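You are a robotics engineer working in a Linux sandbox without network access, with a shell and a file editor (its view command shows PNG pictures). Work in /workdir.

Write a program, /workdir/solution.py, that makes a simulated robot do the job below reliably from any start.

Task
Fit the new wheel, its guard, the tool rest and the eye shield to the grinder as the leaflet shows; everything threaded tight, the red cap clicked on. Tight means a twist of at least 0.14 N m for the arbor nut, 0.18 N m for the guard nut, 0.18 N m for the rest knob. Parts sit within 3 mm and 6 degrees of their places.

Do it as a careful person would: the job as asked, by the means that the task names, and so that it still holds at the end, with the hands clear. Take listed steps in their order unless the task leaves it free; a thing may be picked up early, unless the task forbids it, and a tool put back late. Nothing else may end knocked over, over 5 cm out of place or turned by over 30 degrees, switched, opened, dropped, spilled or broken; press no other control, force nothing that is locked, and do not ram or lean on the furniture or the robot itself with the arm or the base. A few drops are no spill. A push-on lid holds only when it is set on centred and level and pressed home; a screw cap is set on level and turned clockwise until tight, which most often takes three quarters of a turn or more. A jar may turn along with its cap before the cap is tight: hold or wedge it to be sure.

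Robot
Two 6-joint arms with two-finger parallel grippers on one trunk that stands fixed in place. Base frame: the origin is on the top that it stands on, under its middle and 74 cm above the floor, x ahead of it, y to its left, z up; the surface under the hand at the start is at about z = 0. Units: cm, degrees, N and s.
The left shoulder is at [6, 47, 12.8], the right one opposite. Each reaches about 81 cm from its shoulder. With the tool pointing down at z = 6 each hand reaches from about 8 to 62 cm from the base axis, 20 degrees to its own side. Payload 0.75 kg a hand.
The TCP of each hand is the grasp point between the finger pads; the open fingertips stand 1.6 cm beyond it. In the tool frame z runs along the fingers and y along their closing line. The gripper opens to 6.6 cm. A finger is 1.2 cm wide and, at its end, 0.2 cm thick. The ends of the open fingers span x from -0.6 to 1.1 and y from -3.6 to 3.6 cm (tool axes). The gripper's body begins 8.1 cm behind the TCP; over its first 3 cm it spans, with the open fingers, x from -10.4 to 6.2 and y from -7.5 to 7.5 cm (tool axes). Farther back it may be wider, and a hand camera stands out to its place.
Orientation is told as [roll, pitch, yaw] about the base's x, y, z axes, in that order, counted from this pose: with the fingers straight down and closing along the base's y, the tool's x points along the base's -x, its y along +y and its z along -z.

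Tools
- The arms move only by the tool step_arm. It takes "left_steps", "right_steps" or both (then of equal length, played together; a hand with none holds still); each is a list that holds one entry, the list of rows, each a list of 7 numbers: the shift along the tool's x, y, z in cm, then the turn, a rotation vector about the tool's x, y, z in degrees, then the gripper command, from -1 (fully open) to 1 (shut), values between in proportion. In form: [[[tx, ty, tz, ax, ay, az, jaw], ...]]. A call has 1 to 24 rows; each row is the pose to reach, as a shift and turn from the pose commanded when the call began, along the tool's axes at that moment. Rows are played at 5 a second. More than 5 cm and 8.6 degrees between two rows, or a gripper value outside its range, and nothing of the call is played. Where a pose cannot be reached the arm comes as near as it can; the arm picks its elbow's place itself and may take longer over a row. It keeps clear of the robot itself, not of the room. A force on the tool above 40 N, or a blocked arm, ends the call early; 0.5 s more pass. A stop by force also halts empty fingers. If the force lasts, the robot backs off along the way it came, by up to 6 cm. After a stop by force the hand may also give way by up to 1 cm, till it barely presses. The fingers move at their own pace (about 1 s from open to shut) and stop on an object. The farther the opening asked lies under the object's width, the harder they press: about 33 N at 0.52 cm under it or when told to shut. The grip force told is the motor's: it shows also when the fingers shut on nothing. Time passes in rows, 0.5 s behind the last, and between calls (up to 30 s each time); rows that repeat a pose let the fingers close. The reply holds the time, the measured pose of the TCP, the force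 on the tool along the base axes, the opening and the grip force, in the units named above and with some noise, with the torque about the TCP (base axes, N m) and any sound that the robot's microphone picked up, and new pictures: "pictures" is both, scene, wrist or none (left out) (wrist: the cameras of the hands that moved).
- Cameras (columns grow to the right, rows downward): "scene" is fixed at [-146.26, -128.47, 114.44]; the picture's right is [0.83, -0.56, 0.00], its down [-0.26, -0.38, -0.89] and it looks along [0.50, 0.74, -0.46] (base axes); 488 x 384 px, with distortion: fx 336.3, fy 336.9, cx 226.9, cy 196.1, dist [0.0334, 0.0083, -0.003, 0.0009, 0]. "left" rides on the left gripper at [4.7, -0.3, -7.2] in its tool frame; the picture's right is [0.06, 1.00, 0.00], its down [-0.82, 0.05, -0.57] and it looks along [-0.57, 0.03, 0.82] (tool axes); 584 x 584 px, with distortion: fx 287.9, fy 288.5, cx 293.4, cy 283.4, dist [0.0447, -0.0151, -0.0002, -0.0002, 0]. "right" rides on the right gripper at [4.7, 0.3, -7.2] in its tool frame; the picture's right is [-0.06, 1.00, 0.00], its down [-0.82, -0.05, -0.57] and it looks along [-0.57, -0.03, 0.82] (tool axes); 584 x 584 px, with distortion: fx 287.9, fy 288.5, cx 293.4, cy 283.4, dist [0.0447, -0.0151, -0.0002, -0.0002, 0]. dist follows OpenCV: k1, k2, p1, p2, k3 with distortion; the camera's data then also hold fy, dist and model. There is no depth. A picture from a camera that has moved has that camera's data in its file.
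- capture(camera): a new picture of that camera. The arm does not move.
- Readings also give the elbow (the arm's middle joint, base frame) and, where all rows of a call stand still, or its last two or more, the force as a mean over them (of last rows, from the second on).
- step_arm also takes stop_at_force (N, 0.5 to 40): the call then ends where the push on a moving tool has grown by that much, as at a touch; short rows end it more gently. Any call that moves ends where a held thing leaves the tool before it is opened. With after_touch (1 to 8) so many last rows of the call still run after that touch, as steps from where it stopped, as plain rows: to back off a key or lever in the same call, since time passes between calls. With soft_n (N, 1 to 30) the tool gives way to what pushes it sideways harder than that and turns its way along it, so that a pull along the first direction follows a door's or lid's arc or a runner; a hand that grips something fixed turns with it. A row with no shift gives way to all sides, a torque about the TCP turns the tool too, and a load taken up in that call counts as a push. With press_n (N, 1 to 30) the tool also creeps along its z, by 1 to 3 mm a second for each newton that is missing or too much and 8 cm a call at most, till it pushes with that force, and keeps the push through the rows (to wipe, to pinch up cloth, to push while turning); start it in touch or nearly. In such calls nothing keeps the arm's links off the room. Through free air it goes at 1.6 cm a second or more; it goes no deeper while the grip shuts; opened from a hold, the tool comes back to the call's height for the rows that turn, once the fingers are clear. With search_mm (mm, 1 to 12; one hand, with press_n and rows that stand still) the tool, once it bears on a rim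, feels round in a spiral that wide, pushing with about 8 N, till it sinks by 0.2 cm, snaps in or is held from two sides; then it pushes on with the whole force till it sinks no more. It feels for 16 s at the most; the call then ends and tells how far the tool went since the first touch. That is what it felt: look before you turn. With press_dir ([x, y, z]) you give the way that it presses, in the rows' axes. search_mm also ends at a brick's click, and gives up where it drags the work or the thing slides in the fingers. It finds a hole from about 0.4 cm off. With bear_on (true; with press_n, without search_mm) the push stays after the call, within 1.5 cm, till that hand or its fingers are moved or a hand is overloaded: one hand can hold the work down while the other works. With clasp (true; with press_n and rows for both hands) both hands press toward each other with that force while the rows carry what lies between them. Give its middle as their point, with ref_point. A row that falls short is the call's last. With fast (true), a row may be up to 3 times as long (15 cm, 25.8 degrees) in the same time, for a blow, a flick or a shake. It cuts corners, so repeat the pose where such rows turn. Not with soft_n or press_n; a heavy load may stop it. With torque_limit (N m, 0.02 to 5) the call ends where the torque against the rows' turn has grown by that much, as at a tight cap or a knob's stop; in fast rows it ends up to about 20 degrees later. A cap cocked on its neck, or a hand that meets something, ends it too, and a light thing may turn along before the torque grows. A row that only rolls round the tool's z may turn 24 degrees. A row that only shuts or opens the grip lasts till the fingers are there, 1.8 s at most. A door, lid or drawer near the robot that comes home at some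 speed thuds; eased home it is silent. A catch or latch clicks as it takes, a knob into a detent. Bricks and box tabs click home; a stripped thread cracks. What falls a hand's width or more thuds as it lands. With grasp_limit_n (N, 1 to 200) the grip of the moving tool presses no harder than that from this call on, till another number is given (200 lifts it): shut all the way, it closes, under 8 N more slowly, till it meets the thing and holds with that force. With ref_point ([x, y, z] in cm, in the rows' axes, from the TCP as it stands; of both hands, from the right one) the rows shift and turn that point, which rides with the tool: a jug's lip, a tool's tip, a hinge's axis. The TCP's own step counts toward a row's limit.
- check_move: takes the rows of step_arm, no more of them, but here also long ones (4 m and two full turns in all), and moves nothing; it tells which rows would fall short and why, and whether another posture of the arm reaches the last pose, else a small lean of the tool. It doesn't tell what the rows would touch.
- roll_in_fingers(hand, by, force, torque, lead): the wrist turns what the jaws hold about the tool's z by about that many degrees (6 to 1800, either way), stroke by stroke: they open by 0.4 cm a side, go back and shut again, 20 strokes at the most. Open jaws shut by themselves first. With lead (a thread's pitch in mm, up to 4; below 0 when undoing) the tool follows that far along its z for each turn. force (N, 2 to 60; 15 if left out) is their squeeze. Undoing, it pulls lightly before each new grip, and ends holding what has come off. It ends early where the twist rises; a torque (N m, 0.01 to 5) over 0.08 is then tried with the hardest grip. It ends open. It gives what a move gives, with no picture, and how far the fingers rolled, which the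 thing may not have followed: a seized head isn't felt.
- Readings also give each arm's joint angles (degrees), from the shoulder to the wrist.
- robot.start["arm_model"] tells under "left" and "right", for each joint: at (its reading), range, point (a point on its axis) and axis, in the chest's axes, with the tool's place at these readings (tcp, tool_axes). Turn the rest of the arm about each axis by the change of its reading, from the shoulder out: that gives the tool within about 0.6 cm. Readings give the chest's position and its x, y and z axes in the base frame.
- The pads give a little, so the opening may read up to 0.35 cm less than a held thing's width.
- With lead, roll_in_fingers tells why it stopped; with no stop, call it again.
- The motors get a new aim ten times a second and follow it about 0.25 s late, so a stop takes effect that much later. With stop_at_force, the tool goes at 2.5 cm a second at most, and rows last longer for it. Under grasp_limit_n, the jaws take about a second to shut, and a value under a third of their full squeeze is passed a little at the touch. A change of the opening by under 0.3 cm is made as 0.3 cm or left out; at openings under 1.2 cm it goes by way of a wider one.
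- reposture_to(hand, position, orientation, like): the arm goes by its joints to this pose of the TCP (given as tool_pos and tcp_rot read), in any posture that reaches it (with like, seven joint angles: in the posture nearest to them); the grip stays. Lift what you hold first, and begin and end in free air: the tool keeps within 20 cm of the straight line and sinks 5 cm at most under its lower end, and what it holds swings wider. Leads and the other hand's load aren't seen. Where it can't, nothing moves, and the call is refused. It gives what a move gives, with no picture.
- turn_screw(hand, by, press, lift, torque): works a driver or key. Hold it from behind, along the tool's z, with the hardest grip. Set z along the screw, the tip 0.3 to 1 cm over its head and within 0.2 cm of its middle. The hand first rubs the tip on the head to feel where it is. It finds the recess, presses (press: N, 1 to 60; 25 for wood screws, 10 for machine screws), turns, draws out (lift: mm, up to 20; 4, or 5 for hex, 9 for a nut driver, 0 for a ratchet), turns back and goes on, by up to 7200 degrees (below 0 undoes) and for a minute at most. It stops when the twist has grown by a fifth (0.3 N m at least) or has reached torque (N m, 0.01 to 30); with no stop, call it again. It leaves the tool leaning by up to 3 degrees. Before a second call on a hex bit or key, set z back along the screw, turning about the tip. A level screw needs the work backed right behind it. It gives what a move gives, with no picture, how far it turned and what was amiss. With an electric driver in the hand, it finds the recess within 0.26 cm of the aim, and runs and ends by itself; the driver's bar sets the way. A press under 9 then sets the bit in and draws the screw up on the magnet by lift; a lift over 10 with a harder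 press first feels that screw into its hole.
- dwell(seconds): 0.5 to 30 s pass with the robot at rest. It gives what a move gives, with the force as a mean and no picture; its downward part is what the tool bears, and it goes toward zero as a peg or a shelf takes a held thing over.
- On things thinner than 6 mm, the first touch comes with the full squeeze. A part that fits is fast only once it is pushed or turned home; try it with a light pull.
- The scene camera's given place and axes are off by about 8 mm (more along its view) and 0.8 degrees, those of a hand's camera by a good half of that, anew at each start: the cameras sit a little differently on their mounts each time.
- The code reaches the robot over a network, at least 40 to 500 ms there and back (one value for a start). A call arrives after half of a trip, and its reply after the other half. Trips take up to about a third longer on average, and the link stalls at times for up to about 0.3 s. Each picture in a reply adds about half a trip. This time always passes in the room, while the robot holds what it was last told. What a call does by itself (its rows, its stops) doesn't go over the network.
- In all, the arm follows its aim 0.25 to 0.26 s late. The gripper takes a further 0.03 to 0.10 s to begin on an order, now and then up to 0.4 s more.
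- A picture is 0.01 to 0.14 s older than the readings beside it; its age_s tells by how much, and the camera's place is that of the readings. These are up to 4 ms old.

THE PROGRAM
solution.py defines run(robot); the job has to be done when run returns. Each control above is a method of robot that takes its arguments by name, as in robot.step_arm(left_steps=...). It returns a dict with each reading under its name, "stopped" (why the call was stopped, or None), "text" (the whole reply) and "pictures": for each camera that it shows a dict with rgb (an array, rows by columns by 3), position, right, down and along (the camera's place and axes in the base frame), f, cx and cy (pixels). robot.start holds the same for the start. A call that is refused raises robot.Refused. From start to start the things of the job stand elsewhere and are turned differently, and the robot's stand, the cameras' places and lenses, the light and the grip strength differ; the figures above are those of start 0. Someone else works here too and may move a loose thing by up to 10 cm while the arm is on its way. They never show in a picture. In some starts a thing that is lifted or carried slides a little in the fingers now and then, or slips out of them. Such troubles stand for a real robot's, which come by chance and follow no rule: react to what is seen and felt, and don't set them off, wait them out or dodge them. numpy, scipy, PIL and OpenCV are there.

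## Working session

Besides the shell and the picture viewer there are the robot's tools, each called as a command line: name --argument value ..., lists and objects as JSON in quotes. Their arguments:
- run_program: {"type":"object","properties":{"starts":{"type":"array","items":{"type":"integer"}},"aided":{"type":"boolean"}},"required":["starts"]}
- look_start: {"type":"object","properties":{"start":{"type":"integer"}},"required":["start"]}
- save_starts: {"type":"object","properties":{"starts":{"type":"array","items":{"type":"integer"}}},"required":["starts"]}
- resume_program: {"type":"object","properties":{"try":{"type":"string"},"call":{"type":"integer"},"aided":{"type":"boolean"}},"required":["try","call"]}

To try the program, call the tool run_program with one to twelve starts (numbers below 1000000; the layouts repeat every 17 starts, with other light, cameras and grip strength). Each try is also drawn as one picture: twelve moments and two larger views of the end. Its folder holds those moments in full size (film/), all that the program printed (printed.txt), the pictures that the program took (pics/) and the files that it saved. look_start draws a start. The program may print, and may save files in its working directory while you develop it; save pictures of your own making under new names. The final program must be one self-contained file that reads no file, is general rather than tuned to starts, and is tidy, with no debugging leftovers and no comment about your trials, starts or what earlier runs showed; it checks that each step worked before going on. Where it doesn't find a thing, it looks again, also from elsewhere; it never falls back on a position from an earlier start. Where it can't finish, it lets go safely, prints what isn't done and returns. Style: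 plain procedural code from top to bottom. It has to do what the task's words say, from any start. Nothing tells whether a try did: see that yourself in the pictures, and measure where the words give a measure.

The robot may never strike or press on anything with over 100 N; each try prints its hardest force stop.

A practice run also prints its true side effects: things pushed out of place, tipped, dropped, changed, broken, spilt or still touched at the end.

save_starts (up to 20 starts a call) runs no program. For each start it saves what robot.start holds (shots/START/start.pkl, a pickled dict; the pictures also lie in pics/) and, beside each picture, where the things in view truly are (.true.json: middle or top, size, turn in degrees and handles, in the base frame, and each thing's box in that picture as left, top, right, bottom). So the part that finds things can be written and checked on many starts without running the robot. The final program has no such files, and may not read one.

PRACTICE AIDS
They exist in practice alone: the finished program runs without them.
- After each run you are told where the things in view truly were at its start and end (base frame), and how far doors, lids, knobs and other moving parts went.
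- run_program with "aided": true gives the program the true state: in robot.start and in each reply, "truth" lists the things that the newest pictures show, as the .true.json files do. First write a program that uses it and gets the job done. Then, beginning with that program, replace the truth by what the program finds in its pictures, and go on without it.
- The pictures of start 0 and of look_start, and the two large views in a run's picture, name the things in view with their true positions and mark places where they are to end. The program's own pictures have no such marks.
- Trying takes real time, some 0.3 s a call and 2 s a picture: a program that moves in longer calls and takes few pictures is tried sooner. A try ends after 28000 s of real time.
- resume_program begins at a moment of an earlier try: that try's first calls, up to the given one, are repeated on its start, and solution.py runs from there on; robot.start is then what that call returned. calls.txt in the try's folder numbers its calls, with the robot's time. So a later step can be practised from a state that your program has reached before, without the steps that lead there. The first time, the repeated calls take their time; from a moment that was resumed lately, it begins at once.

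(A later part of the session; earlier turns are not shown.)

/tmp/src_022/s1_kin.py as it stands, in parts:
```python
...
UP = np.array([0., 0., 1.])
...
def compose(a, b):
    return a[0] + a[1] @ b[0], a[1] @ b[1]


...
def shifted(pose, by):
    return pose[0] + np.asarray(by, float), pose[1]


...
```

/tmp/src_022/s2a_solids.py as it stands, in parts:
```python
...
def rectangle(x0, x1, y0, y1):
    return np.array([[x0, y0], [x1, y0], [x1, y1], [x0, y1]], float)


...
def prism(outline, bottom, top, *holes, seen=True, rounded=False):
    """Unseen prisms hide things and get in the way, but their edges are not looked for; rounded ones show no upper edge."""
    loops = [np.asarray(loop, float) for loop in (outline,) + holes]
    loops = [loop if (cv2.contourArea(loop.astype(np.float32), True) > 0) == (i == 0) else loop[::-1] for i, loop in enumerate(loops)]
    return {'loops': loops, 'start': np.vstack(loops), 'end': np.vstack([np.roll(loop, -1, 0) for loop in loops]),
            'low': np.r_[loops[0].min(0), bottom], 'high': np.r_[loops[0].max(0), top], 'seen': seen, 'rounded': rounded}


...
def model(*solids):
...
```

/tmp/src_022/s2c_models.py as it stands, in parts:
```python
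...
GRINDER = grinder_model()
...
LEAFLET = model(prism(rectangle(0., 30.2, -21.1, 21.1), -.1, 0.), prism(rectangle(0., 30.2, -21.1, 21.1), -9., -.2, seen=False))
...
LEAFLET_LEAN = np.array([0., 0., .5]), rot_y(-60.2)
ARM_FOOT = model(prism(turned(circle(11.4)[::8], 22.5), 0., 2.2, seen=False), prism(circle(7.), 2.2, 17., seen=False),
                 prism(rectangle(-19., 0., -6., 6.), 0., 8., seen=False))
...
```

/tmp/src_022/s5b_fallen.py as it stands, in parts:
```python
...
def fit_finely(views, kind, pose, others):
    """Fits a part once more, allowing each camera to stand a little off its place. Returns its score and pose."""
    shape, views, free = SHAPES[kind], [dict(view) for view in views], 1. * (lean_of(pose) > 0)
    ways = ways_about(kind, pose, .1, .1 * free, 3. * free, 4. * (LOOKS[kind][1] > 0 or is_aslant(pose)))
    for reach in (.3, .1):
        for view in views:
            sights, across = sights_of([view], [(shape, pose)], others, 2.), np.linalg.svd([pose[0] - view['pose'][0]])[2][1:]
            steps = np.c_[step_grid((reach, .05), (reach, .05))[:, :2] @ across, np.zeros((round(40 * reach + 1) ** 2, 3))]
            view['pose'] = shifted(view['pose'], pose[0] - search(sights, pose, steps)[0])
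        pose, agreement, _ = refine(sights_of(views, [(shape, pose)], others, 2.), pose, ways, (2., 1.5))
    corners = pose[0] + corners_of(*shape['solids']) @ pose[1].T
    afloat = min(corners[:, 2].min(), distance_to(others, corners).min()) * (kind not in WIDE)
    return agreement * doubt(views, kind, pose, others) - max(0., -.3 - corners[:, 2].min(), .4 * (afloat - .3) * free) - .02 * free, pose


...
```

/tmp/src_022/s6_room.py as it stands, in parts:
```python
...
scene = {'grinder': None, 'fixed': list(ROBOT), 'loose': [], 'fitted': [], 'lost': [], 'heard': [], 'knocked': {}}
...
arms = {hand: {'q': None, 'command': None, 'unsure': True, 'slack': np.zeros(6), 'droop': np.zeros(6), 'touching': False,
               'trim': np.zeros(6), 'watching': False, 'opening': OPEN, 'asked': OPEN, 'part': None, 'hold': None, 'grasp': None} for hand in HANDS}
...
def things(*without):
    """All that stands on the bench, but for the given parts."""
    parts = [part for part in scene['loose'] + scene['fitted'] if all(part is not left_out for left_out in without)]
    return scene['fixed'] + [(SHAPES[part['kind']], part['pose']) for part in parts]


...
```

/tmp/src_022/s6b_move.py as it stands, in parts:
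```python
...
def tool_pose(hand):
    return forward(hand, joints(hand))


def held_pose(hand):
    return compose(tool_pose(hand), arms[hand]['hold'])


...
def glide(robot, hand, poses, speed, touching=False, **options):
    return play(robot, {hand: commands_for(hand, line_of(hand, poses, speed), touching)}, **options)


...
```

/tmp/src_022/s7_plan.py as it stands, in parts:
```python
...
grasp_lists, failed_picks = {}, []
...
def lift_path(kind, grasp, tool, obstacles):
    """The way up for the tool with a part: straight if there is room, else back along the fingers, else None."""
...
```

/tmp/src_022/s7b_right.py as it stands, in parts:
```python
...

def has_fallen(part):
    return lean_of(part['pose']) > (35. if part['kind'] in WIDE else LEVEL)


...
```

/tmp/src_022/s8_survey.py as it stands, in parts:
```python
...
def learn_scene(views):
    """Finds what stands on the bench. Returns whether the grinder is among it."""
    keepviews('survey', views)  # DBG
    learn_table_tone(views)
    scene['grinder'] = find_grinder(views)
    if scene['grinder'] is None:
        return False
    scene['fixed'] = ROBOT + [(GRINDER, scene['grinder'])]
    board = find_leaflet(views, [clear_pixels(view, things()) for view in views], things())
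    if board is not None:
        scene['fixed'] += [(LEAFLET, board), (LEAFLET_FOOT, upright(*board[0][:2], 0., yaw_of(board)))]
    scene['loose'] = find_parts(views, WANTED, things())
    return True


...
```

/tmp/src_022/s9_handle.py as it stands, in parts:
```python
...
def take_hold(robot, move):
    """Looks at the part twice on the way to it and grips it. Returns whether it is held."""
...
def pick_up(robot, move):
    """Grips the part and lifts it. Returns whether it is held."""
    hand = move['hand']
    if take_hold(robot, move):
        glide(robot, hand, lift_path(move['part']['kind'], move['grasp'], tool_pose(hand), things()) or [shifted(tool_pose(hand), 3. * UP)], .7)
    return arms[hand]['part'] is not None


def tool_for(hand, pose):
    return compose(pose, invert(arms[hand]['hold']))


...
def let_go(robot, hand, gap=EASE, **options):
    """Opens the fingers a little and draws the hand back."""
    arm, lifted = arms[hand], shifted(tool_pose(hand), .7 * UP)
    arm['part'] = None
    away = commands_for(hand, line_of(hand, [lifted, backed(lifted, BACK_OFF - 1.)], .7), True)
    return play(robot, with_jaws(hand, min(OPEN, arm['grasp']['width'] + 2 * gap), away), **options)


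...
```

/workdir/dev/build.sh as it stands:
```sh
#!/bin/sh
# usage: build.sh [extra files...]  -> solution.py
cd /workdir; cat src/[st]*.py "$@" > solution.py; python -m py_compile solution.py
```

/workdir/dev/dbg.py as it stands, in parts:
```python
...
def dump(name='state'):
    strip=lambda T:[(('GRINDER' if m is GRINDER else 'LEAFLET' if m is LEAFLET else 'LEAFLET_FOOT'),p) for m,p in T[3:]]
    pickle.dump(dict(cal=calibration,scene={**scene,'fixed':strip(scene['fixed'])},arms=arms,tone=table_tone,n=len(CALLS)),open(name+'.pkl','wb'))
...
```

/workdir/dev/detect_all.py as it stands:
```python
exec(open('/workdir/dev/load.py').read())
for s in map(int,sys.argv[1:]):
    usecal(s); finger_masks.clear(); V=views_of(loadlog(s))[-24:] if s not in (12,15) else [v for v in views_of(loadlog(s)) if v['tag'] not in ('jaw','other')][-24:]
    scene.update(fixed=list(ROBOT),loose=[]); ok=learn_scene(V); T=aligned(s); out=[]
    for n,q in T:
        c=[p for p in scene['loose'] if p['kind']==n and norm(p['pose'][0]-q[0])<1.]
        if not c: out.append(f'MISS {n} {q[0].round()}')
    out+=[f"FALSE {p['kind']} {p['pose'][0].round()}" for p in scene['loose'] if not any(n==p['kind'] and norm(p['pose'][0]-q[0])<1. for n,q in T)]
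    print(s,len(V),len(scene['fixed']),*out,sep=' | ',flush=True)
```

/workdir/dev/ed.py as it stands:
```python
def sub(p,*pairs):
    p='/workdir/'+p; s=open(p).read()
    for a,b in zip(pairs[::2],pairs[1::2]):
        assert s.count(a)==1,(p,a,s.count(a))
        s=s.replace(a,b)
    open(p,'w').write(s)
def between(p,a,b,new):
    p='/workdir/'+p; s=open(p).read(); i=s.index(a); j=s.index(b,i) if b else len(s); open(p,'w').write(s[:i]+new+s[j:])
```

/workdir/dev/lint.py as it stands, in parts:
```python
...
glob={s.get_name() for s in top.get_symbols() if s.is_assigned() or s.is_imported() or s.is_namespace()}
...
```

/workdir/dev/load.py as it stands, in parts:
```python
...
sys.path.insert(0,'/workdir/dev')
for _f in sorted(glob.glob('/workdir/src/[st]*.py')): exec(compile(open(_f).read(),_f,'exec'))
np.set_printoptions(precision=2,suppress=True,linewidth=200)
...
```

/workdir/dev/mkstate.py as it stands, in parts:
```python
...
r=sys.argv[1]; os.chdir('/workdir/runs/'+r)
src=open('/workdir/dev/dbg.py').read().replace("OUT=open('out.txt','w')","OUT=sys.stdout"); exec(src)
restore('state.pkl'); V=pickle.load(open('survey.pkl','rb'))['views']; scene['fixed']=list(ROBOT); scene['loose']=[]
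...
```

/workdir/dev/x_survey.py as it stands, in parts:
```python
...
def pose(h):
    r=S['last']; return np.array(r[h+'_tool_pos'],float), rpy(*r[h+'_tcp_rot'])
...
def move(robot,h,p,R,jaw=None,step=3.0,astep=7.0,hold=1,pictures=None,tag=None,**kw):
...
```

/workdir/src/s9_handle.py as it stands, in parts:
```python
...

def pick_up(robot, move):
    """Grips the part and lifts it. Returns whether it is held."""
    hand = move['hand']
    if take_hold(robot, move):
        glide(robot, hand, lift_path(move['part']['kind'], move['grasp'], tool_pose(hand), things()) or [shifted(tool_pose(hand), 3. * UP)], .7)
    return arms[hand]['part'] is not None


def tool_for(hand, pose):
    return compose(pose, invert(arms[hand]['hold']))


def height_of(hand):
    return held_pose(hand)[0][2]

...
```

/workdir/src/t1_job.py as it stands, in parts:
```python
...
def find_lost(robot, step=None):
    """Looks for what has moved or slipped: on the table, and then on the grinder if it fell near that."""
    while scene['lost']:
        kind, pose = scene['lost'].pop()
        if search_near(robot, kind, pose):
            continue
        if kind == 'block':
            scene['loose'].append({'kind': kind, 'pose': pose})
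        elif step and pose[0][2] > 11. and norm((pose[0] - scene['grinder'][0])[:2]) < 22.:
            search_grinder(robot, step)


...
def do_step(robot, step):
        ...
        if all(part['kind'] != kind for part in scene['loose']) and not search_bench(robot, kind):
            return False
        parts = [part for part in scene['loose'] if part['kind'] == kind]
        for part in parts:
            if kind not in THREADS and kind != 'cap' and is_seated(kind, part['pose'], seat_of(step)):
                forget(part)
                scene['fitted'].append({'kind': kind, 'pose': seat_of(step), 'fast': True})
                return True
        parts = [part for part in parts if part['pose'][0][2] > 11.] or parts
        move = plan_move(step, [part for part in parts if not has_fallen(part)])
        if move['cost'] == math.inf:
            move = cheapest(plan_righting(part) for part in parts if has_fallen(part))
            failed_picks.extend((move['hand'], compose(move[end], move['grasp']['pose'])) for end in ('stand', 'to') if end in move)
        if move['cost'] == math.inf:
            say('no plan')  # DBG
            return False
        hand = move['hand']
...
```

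```bash
cd /workdir; cat > /tmp/e.py <<'E'
exec(open('/workdir/dev/ed.py').read())
sub('src/s2c_models.py',"ARM_FOOT = model(","# The far left of the bench, in the grinder's frame, holds the things of another job.\nOTHER_JOB = model(prism(rectangle(-22., 12., 67., 100.), 0., 7., seen=False))\nARM_FOOT = model(")
sub('src/s8_survey.py',"ROBOT + [(GRINDER, scene['grinder'])]","ROBOT + [(GRINDER, scene['grinder']), (OTHER_JOB, scene['grinder'])]")
sub('src/s5b_fallen.py',".4 * (afloat - .3) * free)",".4 * (afloat - .3) * max(free, .35))")
between('src/s9_handle.py',"def pick_up(robot, move):","def tool_for(",'''def pick_up(robot, move):
    """Grips the part and lifts it; off the grinder with care, as it may be wedged there. Returns whether it is held."""
    hand, kind = move['hand'], move['part']['kind']
    if take_hold(robot, move):
        path = lift_path(kind, move['grasp'], tool_pose(hand), things()) or [shifted(tool_pose(hand), 3. * UP)]
        reply = glide(robot, hand, path, .7, **({'stop_at_force': 25.} if is_up_high(move['stand']) else {}))
        if reply['stopped'] and arms[hand]['part']:
            failed_picks.append((hand, compose(move['stand'], move['grasp']['pose'])))
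            scene['lost'].append((kind, held_pose(hand)))
            let_go(robot, hand)
    return arms[hand]['part'] is not None


''')
sub('src/s7b_right.py',"def has_fallen(part):",'''def is_up_high(pose):
    """Whether a pose is about as high as the grinder's plate, or higher."""
    return pose[0][2] > 11.


def has_fallen(part):''')
sub('src/t1_job.py',"step and pose[0][2] > 11. and","step and is_up_high(pose) and","if part['pose'][0][2] > 11.]","if is_up_high(part['pose'])]")
sub('dev/dbg.py',"'LEAFLET' if m is LEAFLET else","'LEAFLET' if m is LEAFLET else 'OTHER_JOB' if m is OTHER_JOB else")
E
python /tmp/e.py; cat src/s3b_fit.py src/s4_cal.py; cat dev/lint.py
```

```text
# ----------------------------------------------------------------------------- fitting models to edges

# Weighs a change of colour more than one of brightness.
COLOUR_WEIGHTS = np.float32(np.eye(3) * 3 - 2 / 3) / np.float32(math.sqrt(3))


def visible_edges(view, things, others=(), spacing=3., most=2000):
    """Points and tangents of the things' edges that the view should show, some pixels apart."""
    eye, found = view['pose'][0], []
    for shape, (origin, axes) in things:
        edges = shape['edges']
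        sight = (eye - origin) @ axes - edges[:, :3]
        first, second = (sight * edges[:, 6:9]).sum(1) > 0, (sight * edges[:, 9:12]).sum(1) > 0
        edges = edges[np.where(edges[:, 12] > 0, first != second, first | second)]
        points, tangents = origin + edges[:, :3] @ axes.T, edges[:, 3:6] @ axes.T
        pixels = project(view, points)
        length = np.linalg.norm(project(view, points + EDGE_STEP * tangents) - pixels, axis=1) * in_picture(view, pixels)
        keep = np.diff(np.floor(np.cumsum(np.minimum(length, spacing)) / spacing), prepend=0) > 0
        lift = .025 * (edges[keep, 6:9] + edges[keep, 9:12] * (1, 1, 0) + (0, 0, .5)) @ axes.T
        found.append(np.c_[points[keep], tangents[keep], points[keep] + lift])
    found = np.vstack(found)
    found = found[np.linspace(0, len(found) - 1, min(most, len(found))).astype(int)]
    found = found[~behind_fingers(view, found[:, :3])]
    found = found[~hidden_by(list(things) + list(others), found[:, 6:], eye)]
    return found[:, :3], found[:, 3:6]


def edge_normals(view, points, tangents):
    pixels = project(view, points)
    along = project(view, points + .02 * tangents) - pixels
    return pixels, along[:, ::-1] * (1, -1) / (np.linalg.norm(along, axis=1)[:, None] + 1e-9)


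def plainness(strength):
    """From the square of a relative change in colour, how plain an edge is, from 0 to 1."""
    return strength / (strength + .11 ** 2)


def edge_peaks(view, pixels, normals, reach):
    """For each point, the three plainest edges across it: their offsets in pixels and their weights."""
    steps = np.arange(-reach - 1.5, reach + 1.6, .5)
    lines = pixels[:, None] + steps[None, :, None] * normals[:, None]
    beside = normals[:, None, ::-1] * (1, -1)
    colours = sum(sample(view['rgb'], lines + shift * beside).astype(np.float32) for shift in (-1.6, -.55, .55, 1.6)) / 4
    change = (colours[:, 4:] - colours[:, :-4]) @ COLOUR_WEIGHTS
    size = np.sqrt(np.einsum('ijk,ijk->ij', change, change))
    weight = plainness((size / ((colours[:, 4:] + colours[:, :-4]) @ np.full(3, 1 / 6) + 14)) ** 2) * in_picture(view, lines[:, 2:-2], 2)
    before, here, after = size[:, :-2], size[:, 1:-1], size[:, 2:]
    weight = weight[:, 1:-1] * ((here > before) & (here >= after))
    offset = steps[3:-3] + .25 * np.clip((before - after) / np.minimum(before - 2 * here + after, -1e-6), -1, 1)
    best = np.argsort(-weight * np.exp(-(offset / reach) ** 2), axis=1)[:, :3]
    return np.take_along_axis(offset, best, 1), np.take_along_axis(weight, best, 1)


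def moved(pose, step):
    """The pose shifted and turned about its own origin."""
    return pose[0] + step[:3], rot_vec(step[3:]) @ pose[1]


def pixel_slopes(view, points, centre):
    """How the points' pixels move for each of the six steps of a body that turns about centre."""
    pixels = project(view, points)
    shift = np.stack([project(view, points + .01 * unit) - pixels for unit in np.eye(3)], -1) / .01
    return np.concatenate([shift, np.radians(np.cross((points - centre)[:, None], shift))], -1)


def refine(sights, pose, spread, reaches=(4., 2.5, 1.5), prior=None):
    """Pulls a body onto the edges in its pictures.

    sights holds (view, points, tangents) for the body at pose; spread tells how unsure each of its six
    steps from prior is (or, as rows, by which steps it is likely to be off). Returns the pose, how well the edges agree (0 to 1), and the steps' covariance.
    """
    sights = [(view, (points - pose[0]) @ pose[1], tangents @ pose[1]) for view, points, tangents in sights if len(points)]
    ways = np.diag(spread) if np.ndim(spread) == 1 else spread
    prior, stiffness = prior or pose, np.linalg.inv(ways.T @ ways + 1e-8 * np.eye(6))
    if not sights:
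        return pose, 0., np.linalg.inv(stiffness)
    for reach in reaches:
        parts = []
        for view, points, tangents in sights:
            points = pose[0] + points @ pose[1].T
            pixels, normals = edge_normals(view, points, tangents @ pose[1].T)
            parts.append((np.einsum('ni,nik->nk', normals, pixel_slopes(view, points, pose[0])), *edge_peaks(view, pixels, normals, reach + 1)))
        slopes, offsets, weights = [np.vstack(column) for column in zip(*parts)]
        step, so_far = np.zeros(6), pose_error(pose, prior)
        for blur in np.maximum(np.array([.6, .6, .45, .45, .35, .35]) * reach, .6):
            miss = offsets - (slopes @ step)[:, None]
            share = weights * np.exp(-.5 * (miss / blur) ** 2)
            agreement = (weights * np.exp(-.5 * (miss / .9) ** 2)).max(1).mean()
            share /= share.sum(1, keepdims=True) + .25
            normal = slopes.T @ (slopes * share.sum(1)[:, None]) / (2 * blur) ** 2 + stiffness
            step = step + np.linalg.solve(normal, slopes.T @ (share * miss).sum(1) / (2 * blur) ** 2 - stiffness @ (so_far + step))
        pose = moved(pose, step)
    return pose, float(agreement), np.linalg.inv(normal)


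def edge_maps(view, low, high, blur):
    """Plainness of edges in eight directions, for a window of the picture."""
    window = cv2.GaussianBlur(view['rgb'][low[1]:high[1], low[0]:high[0]].astype(np.float32), (0, 0), .8)
    across, down = [cv2.transform(cv2.Sobel(window, -1, *order, scale=.3), COLOUR_WEIGHTS) for order in ((1, 0), (0, 1))]
    total = np.ones((1, 3), np.float32)
    level = (cv2.transform(window, total) / 3 + 14) ** 2
    xx, xy, yy = [cv2.transform(a * b, total) / level for a, b in ((across, across), (across, down), (down, down))]
    maps = [plainness(xx * math.cos(a) ** 2 + xy * math.sin(2 * a) + yy * math.sin(a) ** 2) for a in np.arange(8) * math.pi / 8]
    maps = [np.maximum(maps[k] - .7 * maps[(k + 4) % 8], 0) for k in range(8)]
    return np.stack([cv2.GaussianBlur(layer, (0, 0), blur) for layer in maps])


def edge_scores(sights, pose, steps, blur):
    """Scores many small steps of a body by the edges under its outline."""
    total, count = np.zeros(len(steps)), 0
    for view, points, tangents in sights:
        if len(points) < 4:
            continue
        pixels, normals = edge_normals(view, points, tangents)
        layer = np.round(np.arctan2(normals[:, 1], normals[:, 0]) * 8 / math.pi).astype(int) % 8
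        spots = (pixel_slopes(view, points, pose[0]).astype(np.float32) @ steps.T.astype(np.float32) + pixels[..., None].astype(np.float32) + .5).astype(np.int32)
        columns, rows = np.clip(spots[:, 0], 0, view['rgb'].shape[1] - 1), np.clip(spots[:, 1], 0, view['rgb'].shape[0] - 1)
        low = max(columns.min() - 4, 0), max(rows.min() - 4, 0)
        maps = edge_maps(view, low, (columns.max() + 5, rows.max() + 5), blur)
        total += maps[layer[:, None], rows - low[1], columns - low[0]].sum(0)
        count += len(points)
    return total / max(count, 1)


def search(sights, pose, steps, blur=1.):
    return moved(pose, steps[edge_scores(sights, pose, steps, blur).argmax()])


def home_in(sights, pose, ways):
    """Searches at random, from coarse to fine; the rows of ways are the steps by which the body is likely to be off."""
    chance, best = np.random.default_rng(0), np.zeros((1, len(ways)))
    for blur, width in ((2.5, 1.), (1.8, .4), (1.3, .2), (1., .09)):
        draws = np.repeat(best, 2500 // len(best), 0)
        draws = np.vstack([best, draws + width * chance.normal(size=draws.shape)])
        scores = edge_scores(sights, pose, draws @ ways, blur)
        best = draws[np.argsort(.004 * (draws ** 2).sum(1) - scores / (scores.max() + 1e-9))[:25]]
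    return moved(pose, best[0] @ ways)


def step_grid(*axes):
    """All combinations of steps; each axis is (reach, step), or None where the body does not move."""
    values = [np.arange(-round(a[0] / a[1]), round(a[0] / a[1]) + 1) * a[1] if a else [0.] for a in axes + (None,) * (6 - len(axes))]
    grid = np.stack(np.meshgrid(*values), -1).reshape(-1, 6)
    return grid[np.argsort(np.abs(grid).sum(1), kind='stable')]


def sights_of(views, things, others=(), spacing=3.):
    return [(view, *visible_edges(view, things, others, spacing)) for view in views]


# ----------------------------------------------------------------------------- self-calibration

CALIBRATION_SPREAD = np.array([1., 1., 1., 3., 3., 3., .3, .3, .5, .5, .5, .5])
TABLE_STEP = .12


def table_texture(view):
    """The table's fine grain as seen from above, a mask of where that is valid, and the picture's corner."""
    eye = view['pose'][0]
    reach = min(1.3 * eye[2], 45.)
    low = np.floor((eye[:2] - reach) / TABLE_STEP) * TABLE_STEP
    grid = level_grid(low, eye[:2] + reach, TABLE_STEP, 0.)
    pixels = project(view, grid)
    grey = cv2.cvtColor(view['rgb'], cv2.COLOR_RGB2GRAY).astype(np.float32)
    bright = cv2.GaussianBlur(grey, (0, 0), 2) > .33 * np.percentile(grey, 75)
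    valid = in_picture(view, pixels) & (np.linalg.norm(grid[..., :2] - eye[:2], axis=-1) < reach)
    valid &= sample(cv2.erode(bright.astype(np.uint8), np.ones((7, 7), np.uint8)), pixels, cv2.INTER_NEAREST) > 0
    level = cv2.GaussianBlur(sample(np.log(grey + 6), pixels), (0, 0), .8)
    weight = valid.astype(np.float32)
    grain = (level - cv2.GaussianBlur(level * weight, (0, 0), 7) / (cv2.GaussianBlur(weight, (0, 0), 7) + 1e-4)) * weight
    return (128 + 120 * np.tanh(grain / .12)).astype(np.uint8), cv2.erode(valid.astype(np.uint8), np.ones((11, 11), np.uint8)), low


def table_rays(view, spots):
    """Rays, in the camera's frame, to spots on the table as the view's present pose places them."""
    local = (np.c_[spots, np.zeros(len(spots))] - view['pose'][0]) @ view['pose'][1]
    return local / local[:, 2:]


def coarse_matches(views):
    """Pairs of rays to the same table marks, found by descriptors while the poses are still degrees off."""
    sift, marks, matches = cv2.SIFT_create(), [], []
    for view in views:
        texture, valid, low = table_texture(view)
        corners = cv2.goodFeaturesToTrack(cv2.GaussianBlur(texture, (0, 0), 1.2), 700, .004, 7, mask=valid, blockSize=5)
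        corners = np.zeros((0, 2)) if corners is None else corners[:, 0]
        _, codes = sift.compute(texture, [cv2.KeyPoint(float(x), float(y), 5., 0.) for x, y in corners])
        marks.append((corners * TABLE_STEP + low, codes))
    for i, (spots_i, codes_i) in enumerate(marks):
        for j, (spots_j, codes_j) in enumerate(marks[:i]):
            if min(len(spots_i), len(spots_j)) < 20:
                continue
            unlike = (codes_i ** 2).sum(1)[:, None] + (codes_j ** 2).sum(1) - 2 * codes_i @ codes_j.T
            unlike[np.abs(spots_i[:, None] - spots_j).max(-1) > 12] = 1e7
            nearest, best = unlike.argmin(1), np.partition(unlike, 1, axis=1)
            clear = (best[:, 0] < .65 * best[:, 1]) & (best[:, 1] < 1e7)
            if clear.sum() < 10:
                continue
            a, b = spots_i[clear], spots_j[nearest[clear]]
            fit, agree = cv2.estimateAffine2D(a, b, ransacReprojThreshold=.5)
            if fit is not None and agree.sum() >= 10 and np.abs(fit[:, :2] - np.eye(2)).max() < .3:
                agree = np.flatnonzero(agree)[:60]
                matches.append((i, j, table_rays(views[i], a[agree]), table_rays(views[j], b[agree])))
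    return matches


def fine_matches(views):
    """Pairs of rays to the same table marks, found by tracking once the poses are nearly right."""
    textures, matches = [table_texture(view) for view in views], []
    for i, (texture_i, valid_i, low_i) in enumerate(textures):
        corners = cv2.goodFeaturesToTrack(cv2.GaussianBlur(texture_i, (0, 0), 1.2), 250, .004, 18, mask=valid_i, blockSize=7)
        for j, (texture_j, valid_j, low_j) in enumerate(textures[:i] if corners is not None else []):
            move = np.float32([[1, 0, round((low_j[0] - low_i[0]) / TABLE_STEP)], [0, 1, round((low_j[1] - low_i[1]) / TABLE_STEP)]])
            shared = cv2.warpAffine(valid_j, move, valid_i.shape[::-1])[corners[:, 0, 1].astype(int), corners[:, 0, 0].astype(int)] > 0
            if shared.sum() < 10:
                continue
            other = cv2.warpAffine(texture_j, move, valid_i.shape[::-1], borderValue=128)
            start = corners[shared]
            end, found, misfit = cv2.calcOpticalFlowPyrLK(texture_i, other, start, None, winSize=(21, 21), maxLevel=1)
            good = (found[:, 0] > 0) & (misfit[:, 0] < 16) & (np.abs(end - start).max((1, 2)) < 6)
            if good.sum() >= 8:
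                matches.append((i, j, table_rays(views[i], start[good, 0] * TABLE_STEP + low_i),
                                table_rays(views[j], end[good, 0] * TABLE_STEP + low_i)))
    return matches


def solve_calibration(views, matches, scales, finger_terms=None):
    """Sets both arms' errors so that matched rays meet on the table. Returns how far they miss (cm)."""
    def misses(errors):
        cameras = [true_camera(v['hand'], v['q'], errors[12 * HANDS.index(v['hand']):][:12]) for v in views]
        return np.vstack([(hit_level(cameras[i], a, 0.) - hit_level(cameras[j], b, 0.))[:, :2] for i, j, a, b in matches])

    errors = np.concatenate([calibration[hand] for hand in HANDS])
    prior = np.diag(1 / np.tile(CALIBRATION_SPREAD, 2) ** 2)
    for scale in scales:
        miss = misses(errors)
        slope = np.stack([(misses(errors + 1e-3 * unit) - miss).ravel() / 1e-3 for unit in np.eye(24)], 1)
        weight = np.repeat(1 / (1 + (miss ** 2).sum(1) / scale ** 2) ** 2, 2) / .15 ** 2
        normal, pull = slope.T @ (slope * weight[:, None]) + prior, slope.T @ (weight * miss.ravel()) + prior @ errors
        for hand, (mount, sureness) in (finger_terms or {}).items():
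            part = slice(12 * HANDS.index(hand) + 6, 12 * HANDS.index(hand) + 12)
            normal[part, part] += sureness
            pull[part] += sureness @ (errors[part] - mount)
        errors = errors - np.linalg.solve(normal, pull)
    for hand in HANDS:
        calibration[hand] = errors[12 * HANDS.index(hand):][:12]
    for view in views:
        pose_view(view)
    return np.linalg.norm(misses(errors), axis=1)


def finger_outline(opening):
    """Points and tangents, in the tool frame, of the fingers' edges that stand out against the table."""
    corners = FINGER_CORNERS[:6] + (0, opening / 2, 0)
    lines = [(a, b, 8) for a, b in zip(corners[:, 2] - (0, .02, 0), corners[1:, 2] - (0, .02, 0))]
    lines[0] = (corners[0, 2] - (0, .07, 0),) + lines[0][1:]
    if opening > 3:
        lines += [(corners[0, 0], corners[5, 0], 30), (corners[0, 0] + (.2, 0, 0), corners[0, 1] - (.2, 0, 0), 6)]
    points = np.vstack([np.linspace(a, b, 2 * count + 1)[1::2] for a, b, count in lines])
    tangents = np.vstack([np.tile((b - a) / norm(b - a), (count, 1)) for a, b, count in lines])
    return np.vstack([points, points * (1, -1, 1)]), np.vstack([tangents, tangents * (1, -1, 1)])


def mount_from_fingers(hand, views):
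    """The camera's errors on its mount as the outline of the fingers tells them, and how sure that is."""
    nominal, mount = camera_mount(hand, np.zeros(12)), camera_mount(hand, calibration[hand])

    def errors(fingers):
        position, axes = compose(invert(fingers), mount)
        return np.r_[position - nominal[0], vec_of(nominal[1].T @ axes)]

    sights = [(dict(view, pose=mount), *finger_outline(view['opening'])) for view in views if view['hand'] == hand]
    fingers, _, covariance = refine(sights, upright(0, 0), [.15, .15, .15, .5, .5, .5], (12, 7, 4, 2.5, 1.5))
    slope = np.stack([(errors(moved(fingers, 1e-3 * unit)) - errors(fingers)) / 1e-3 for unit in np.eye(6)], 1)
    return errors(fingers), np.linalg.inv(slope @ (covariance + np.diag([.012, .012, .012, .04, .04, .04]) ** 2) @ slope.T)


def calibrate(views):
    """Finds the arms' and cameras' errors from the survey. Returns whether the result is sound."""
    matches = coarse_matches(views)
    if len(matches) < 10:
        return False
    solve_calibration(views, matches, (10., 3., 1., .5, .3))
    fingers = {hand: mount_from_fingers(hand, views) for hand in HANDS}
    matches = fine_matches(views)
    return len(matches) >= 10 and np.median(solve_calibration(views, matches, (.3, .2, .15, .15), fingers)) < .2
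import ast,sys,builtins,symtable
src=open(sys.argv[1]).read(); top=symtable.symtable(src,'s','exec')
glob={s.get_name() for s in top.get_symbols() if s.is_assigned() or s.is_imported() or s.is_namespace()}
used=set()
def walk(t,path):
    for s in t.get_symbols():
        n=s.get_name()
        if s.is_referenced() and (s.is_global() or t is top):
            used.add(n)
            if n not in glob and not hasattr(builtins,n): print('undefined',path,n)
    for c in t.get_children(): walk(c,path+'.'+c.get_name())
walk(top,'')
print('unused globals',sorted(glob-used-{'run'}))
tree=ast.parse(src)
for f in ast.walk(tree):
    if isinstance(f,ast.FunctionDef):
        st={n.id for n in ast.walk(f) if isinstance(n,ast.Name) and isinstance(n.ctx,ast.Store)}|{a.arg for a in f.args.args}
        ld={n.id for n in ast.walk(f) if isinstance(n,ast.Name) and isinstance(n.ctx,ast.Load)}
        if st-ld-{'_'}: print('unused in',f.name,st-ld-{'_'})
```

```bash
cd /workdir; cat > dev/final.py <<'E'
import glob,re
s=''.join(open(f).read() for f in sorted(glob.glob('/workdir/src/[st]*.py')))
s=''.join(l for l in s.splitlines(True) if not l.rstrip().endswith('# DBG'))
s=re.sub(r'\n+(# -{20,})',r'\n\n\n\1',s)
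s=re.sub(r'\n{4,}','\n\n\n',s)
s=re.sub(r'([^\n])\n(def |@)',lambda m:m.group(0) if m.group(1)==')' and 0 else m.group(0),s)
open('/workdir/solution.py','w').write(s.rstrip()+'\n')
E
python dev/final.py; python dev/lint.py solution.py; grep -n "DBG\|say(" solution.py; awk '{ if (length($0)>150) n++ } END {print n, NR}' solution.py; cp solution.py /tmp/final_023.py; sh dev/build.sh dev/dbg.py; python dev/lint.py solution.py; cp -r src /tmp/src_023; OMP_NUM_THREADS=1 timeout 550 python dev/detect_all.py 1 3 10 | cut -c1-250
```

```text
unused globals ['z']
27 2444
unused globals ['os', 'restore', 'shot', 'z']
unused in started {'robot'}
1 | 24 | 7 | FALSE block [49. 13.  0.]
3 | 24 | 7
10 | 24 | 7
```

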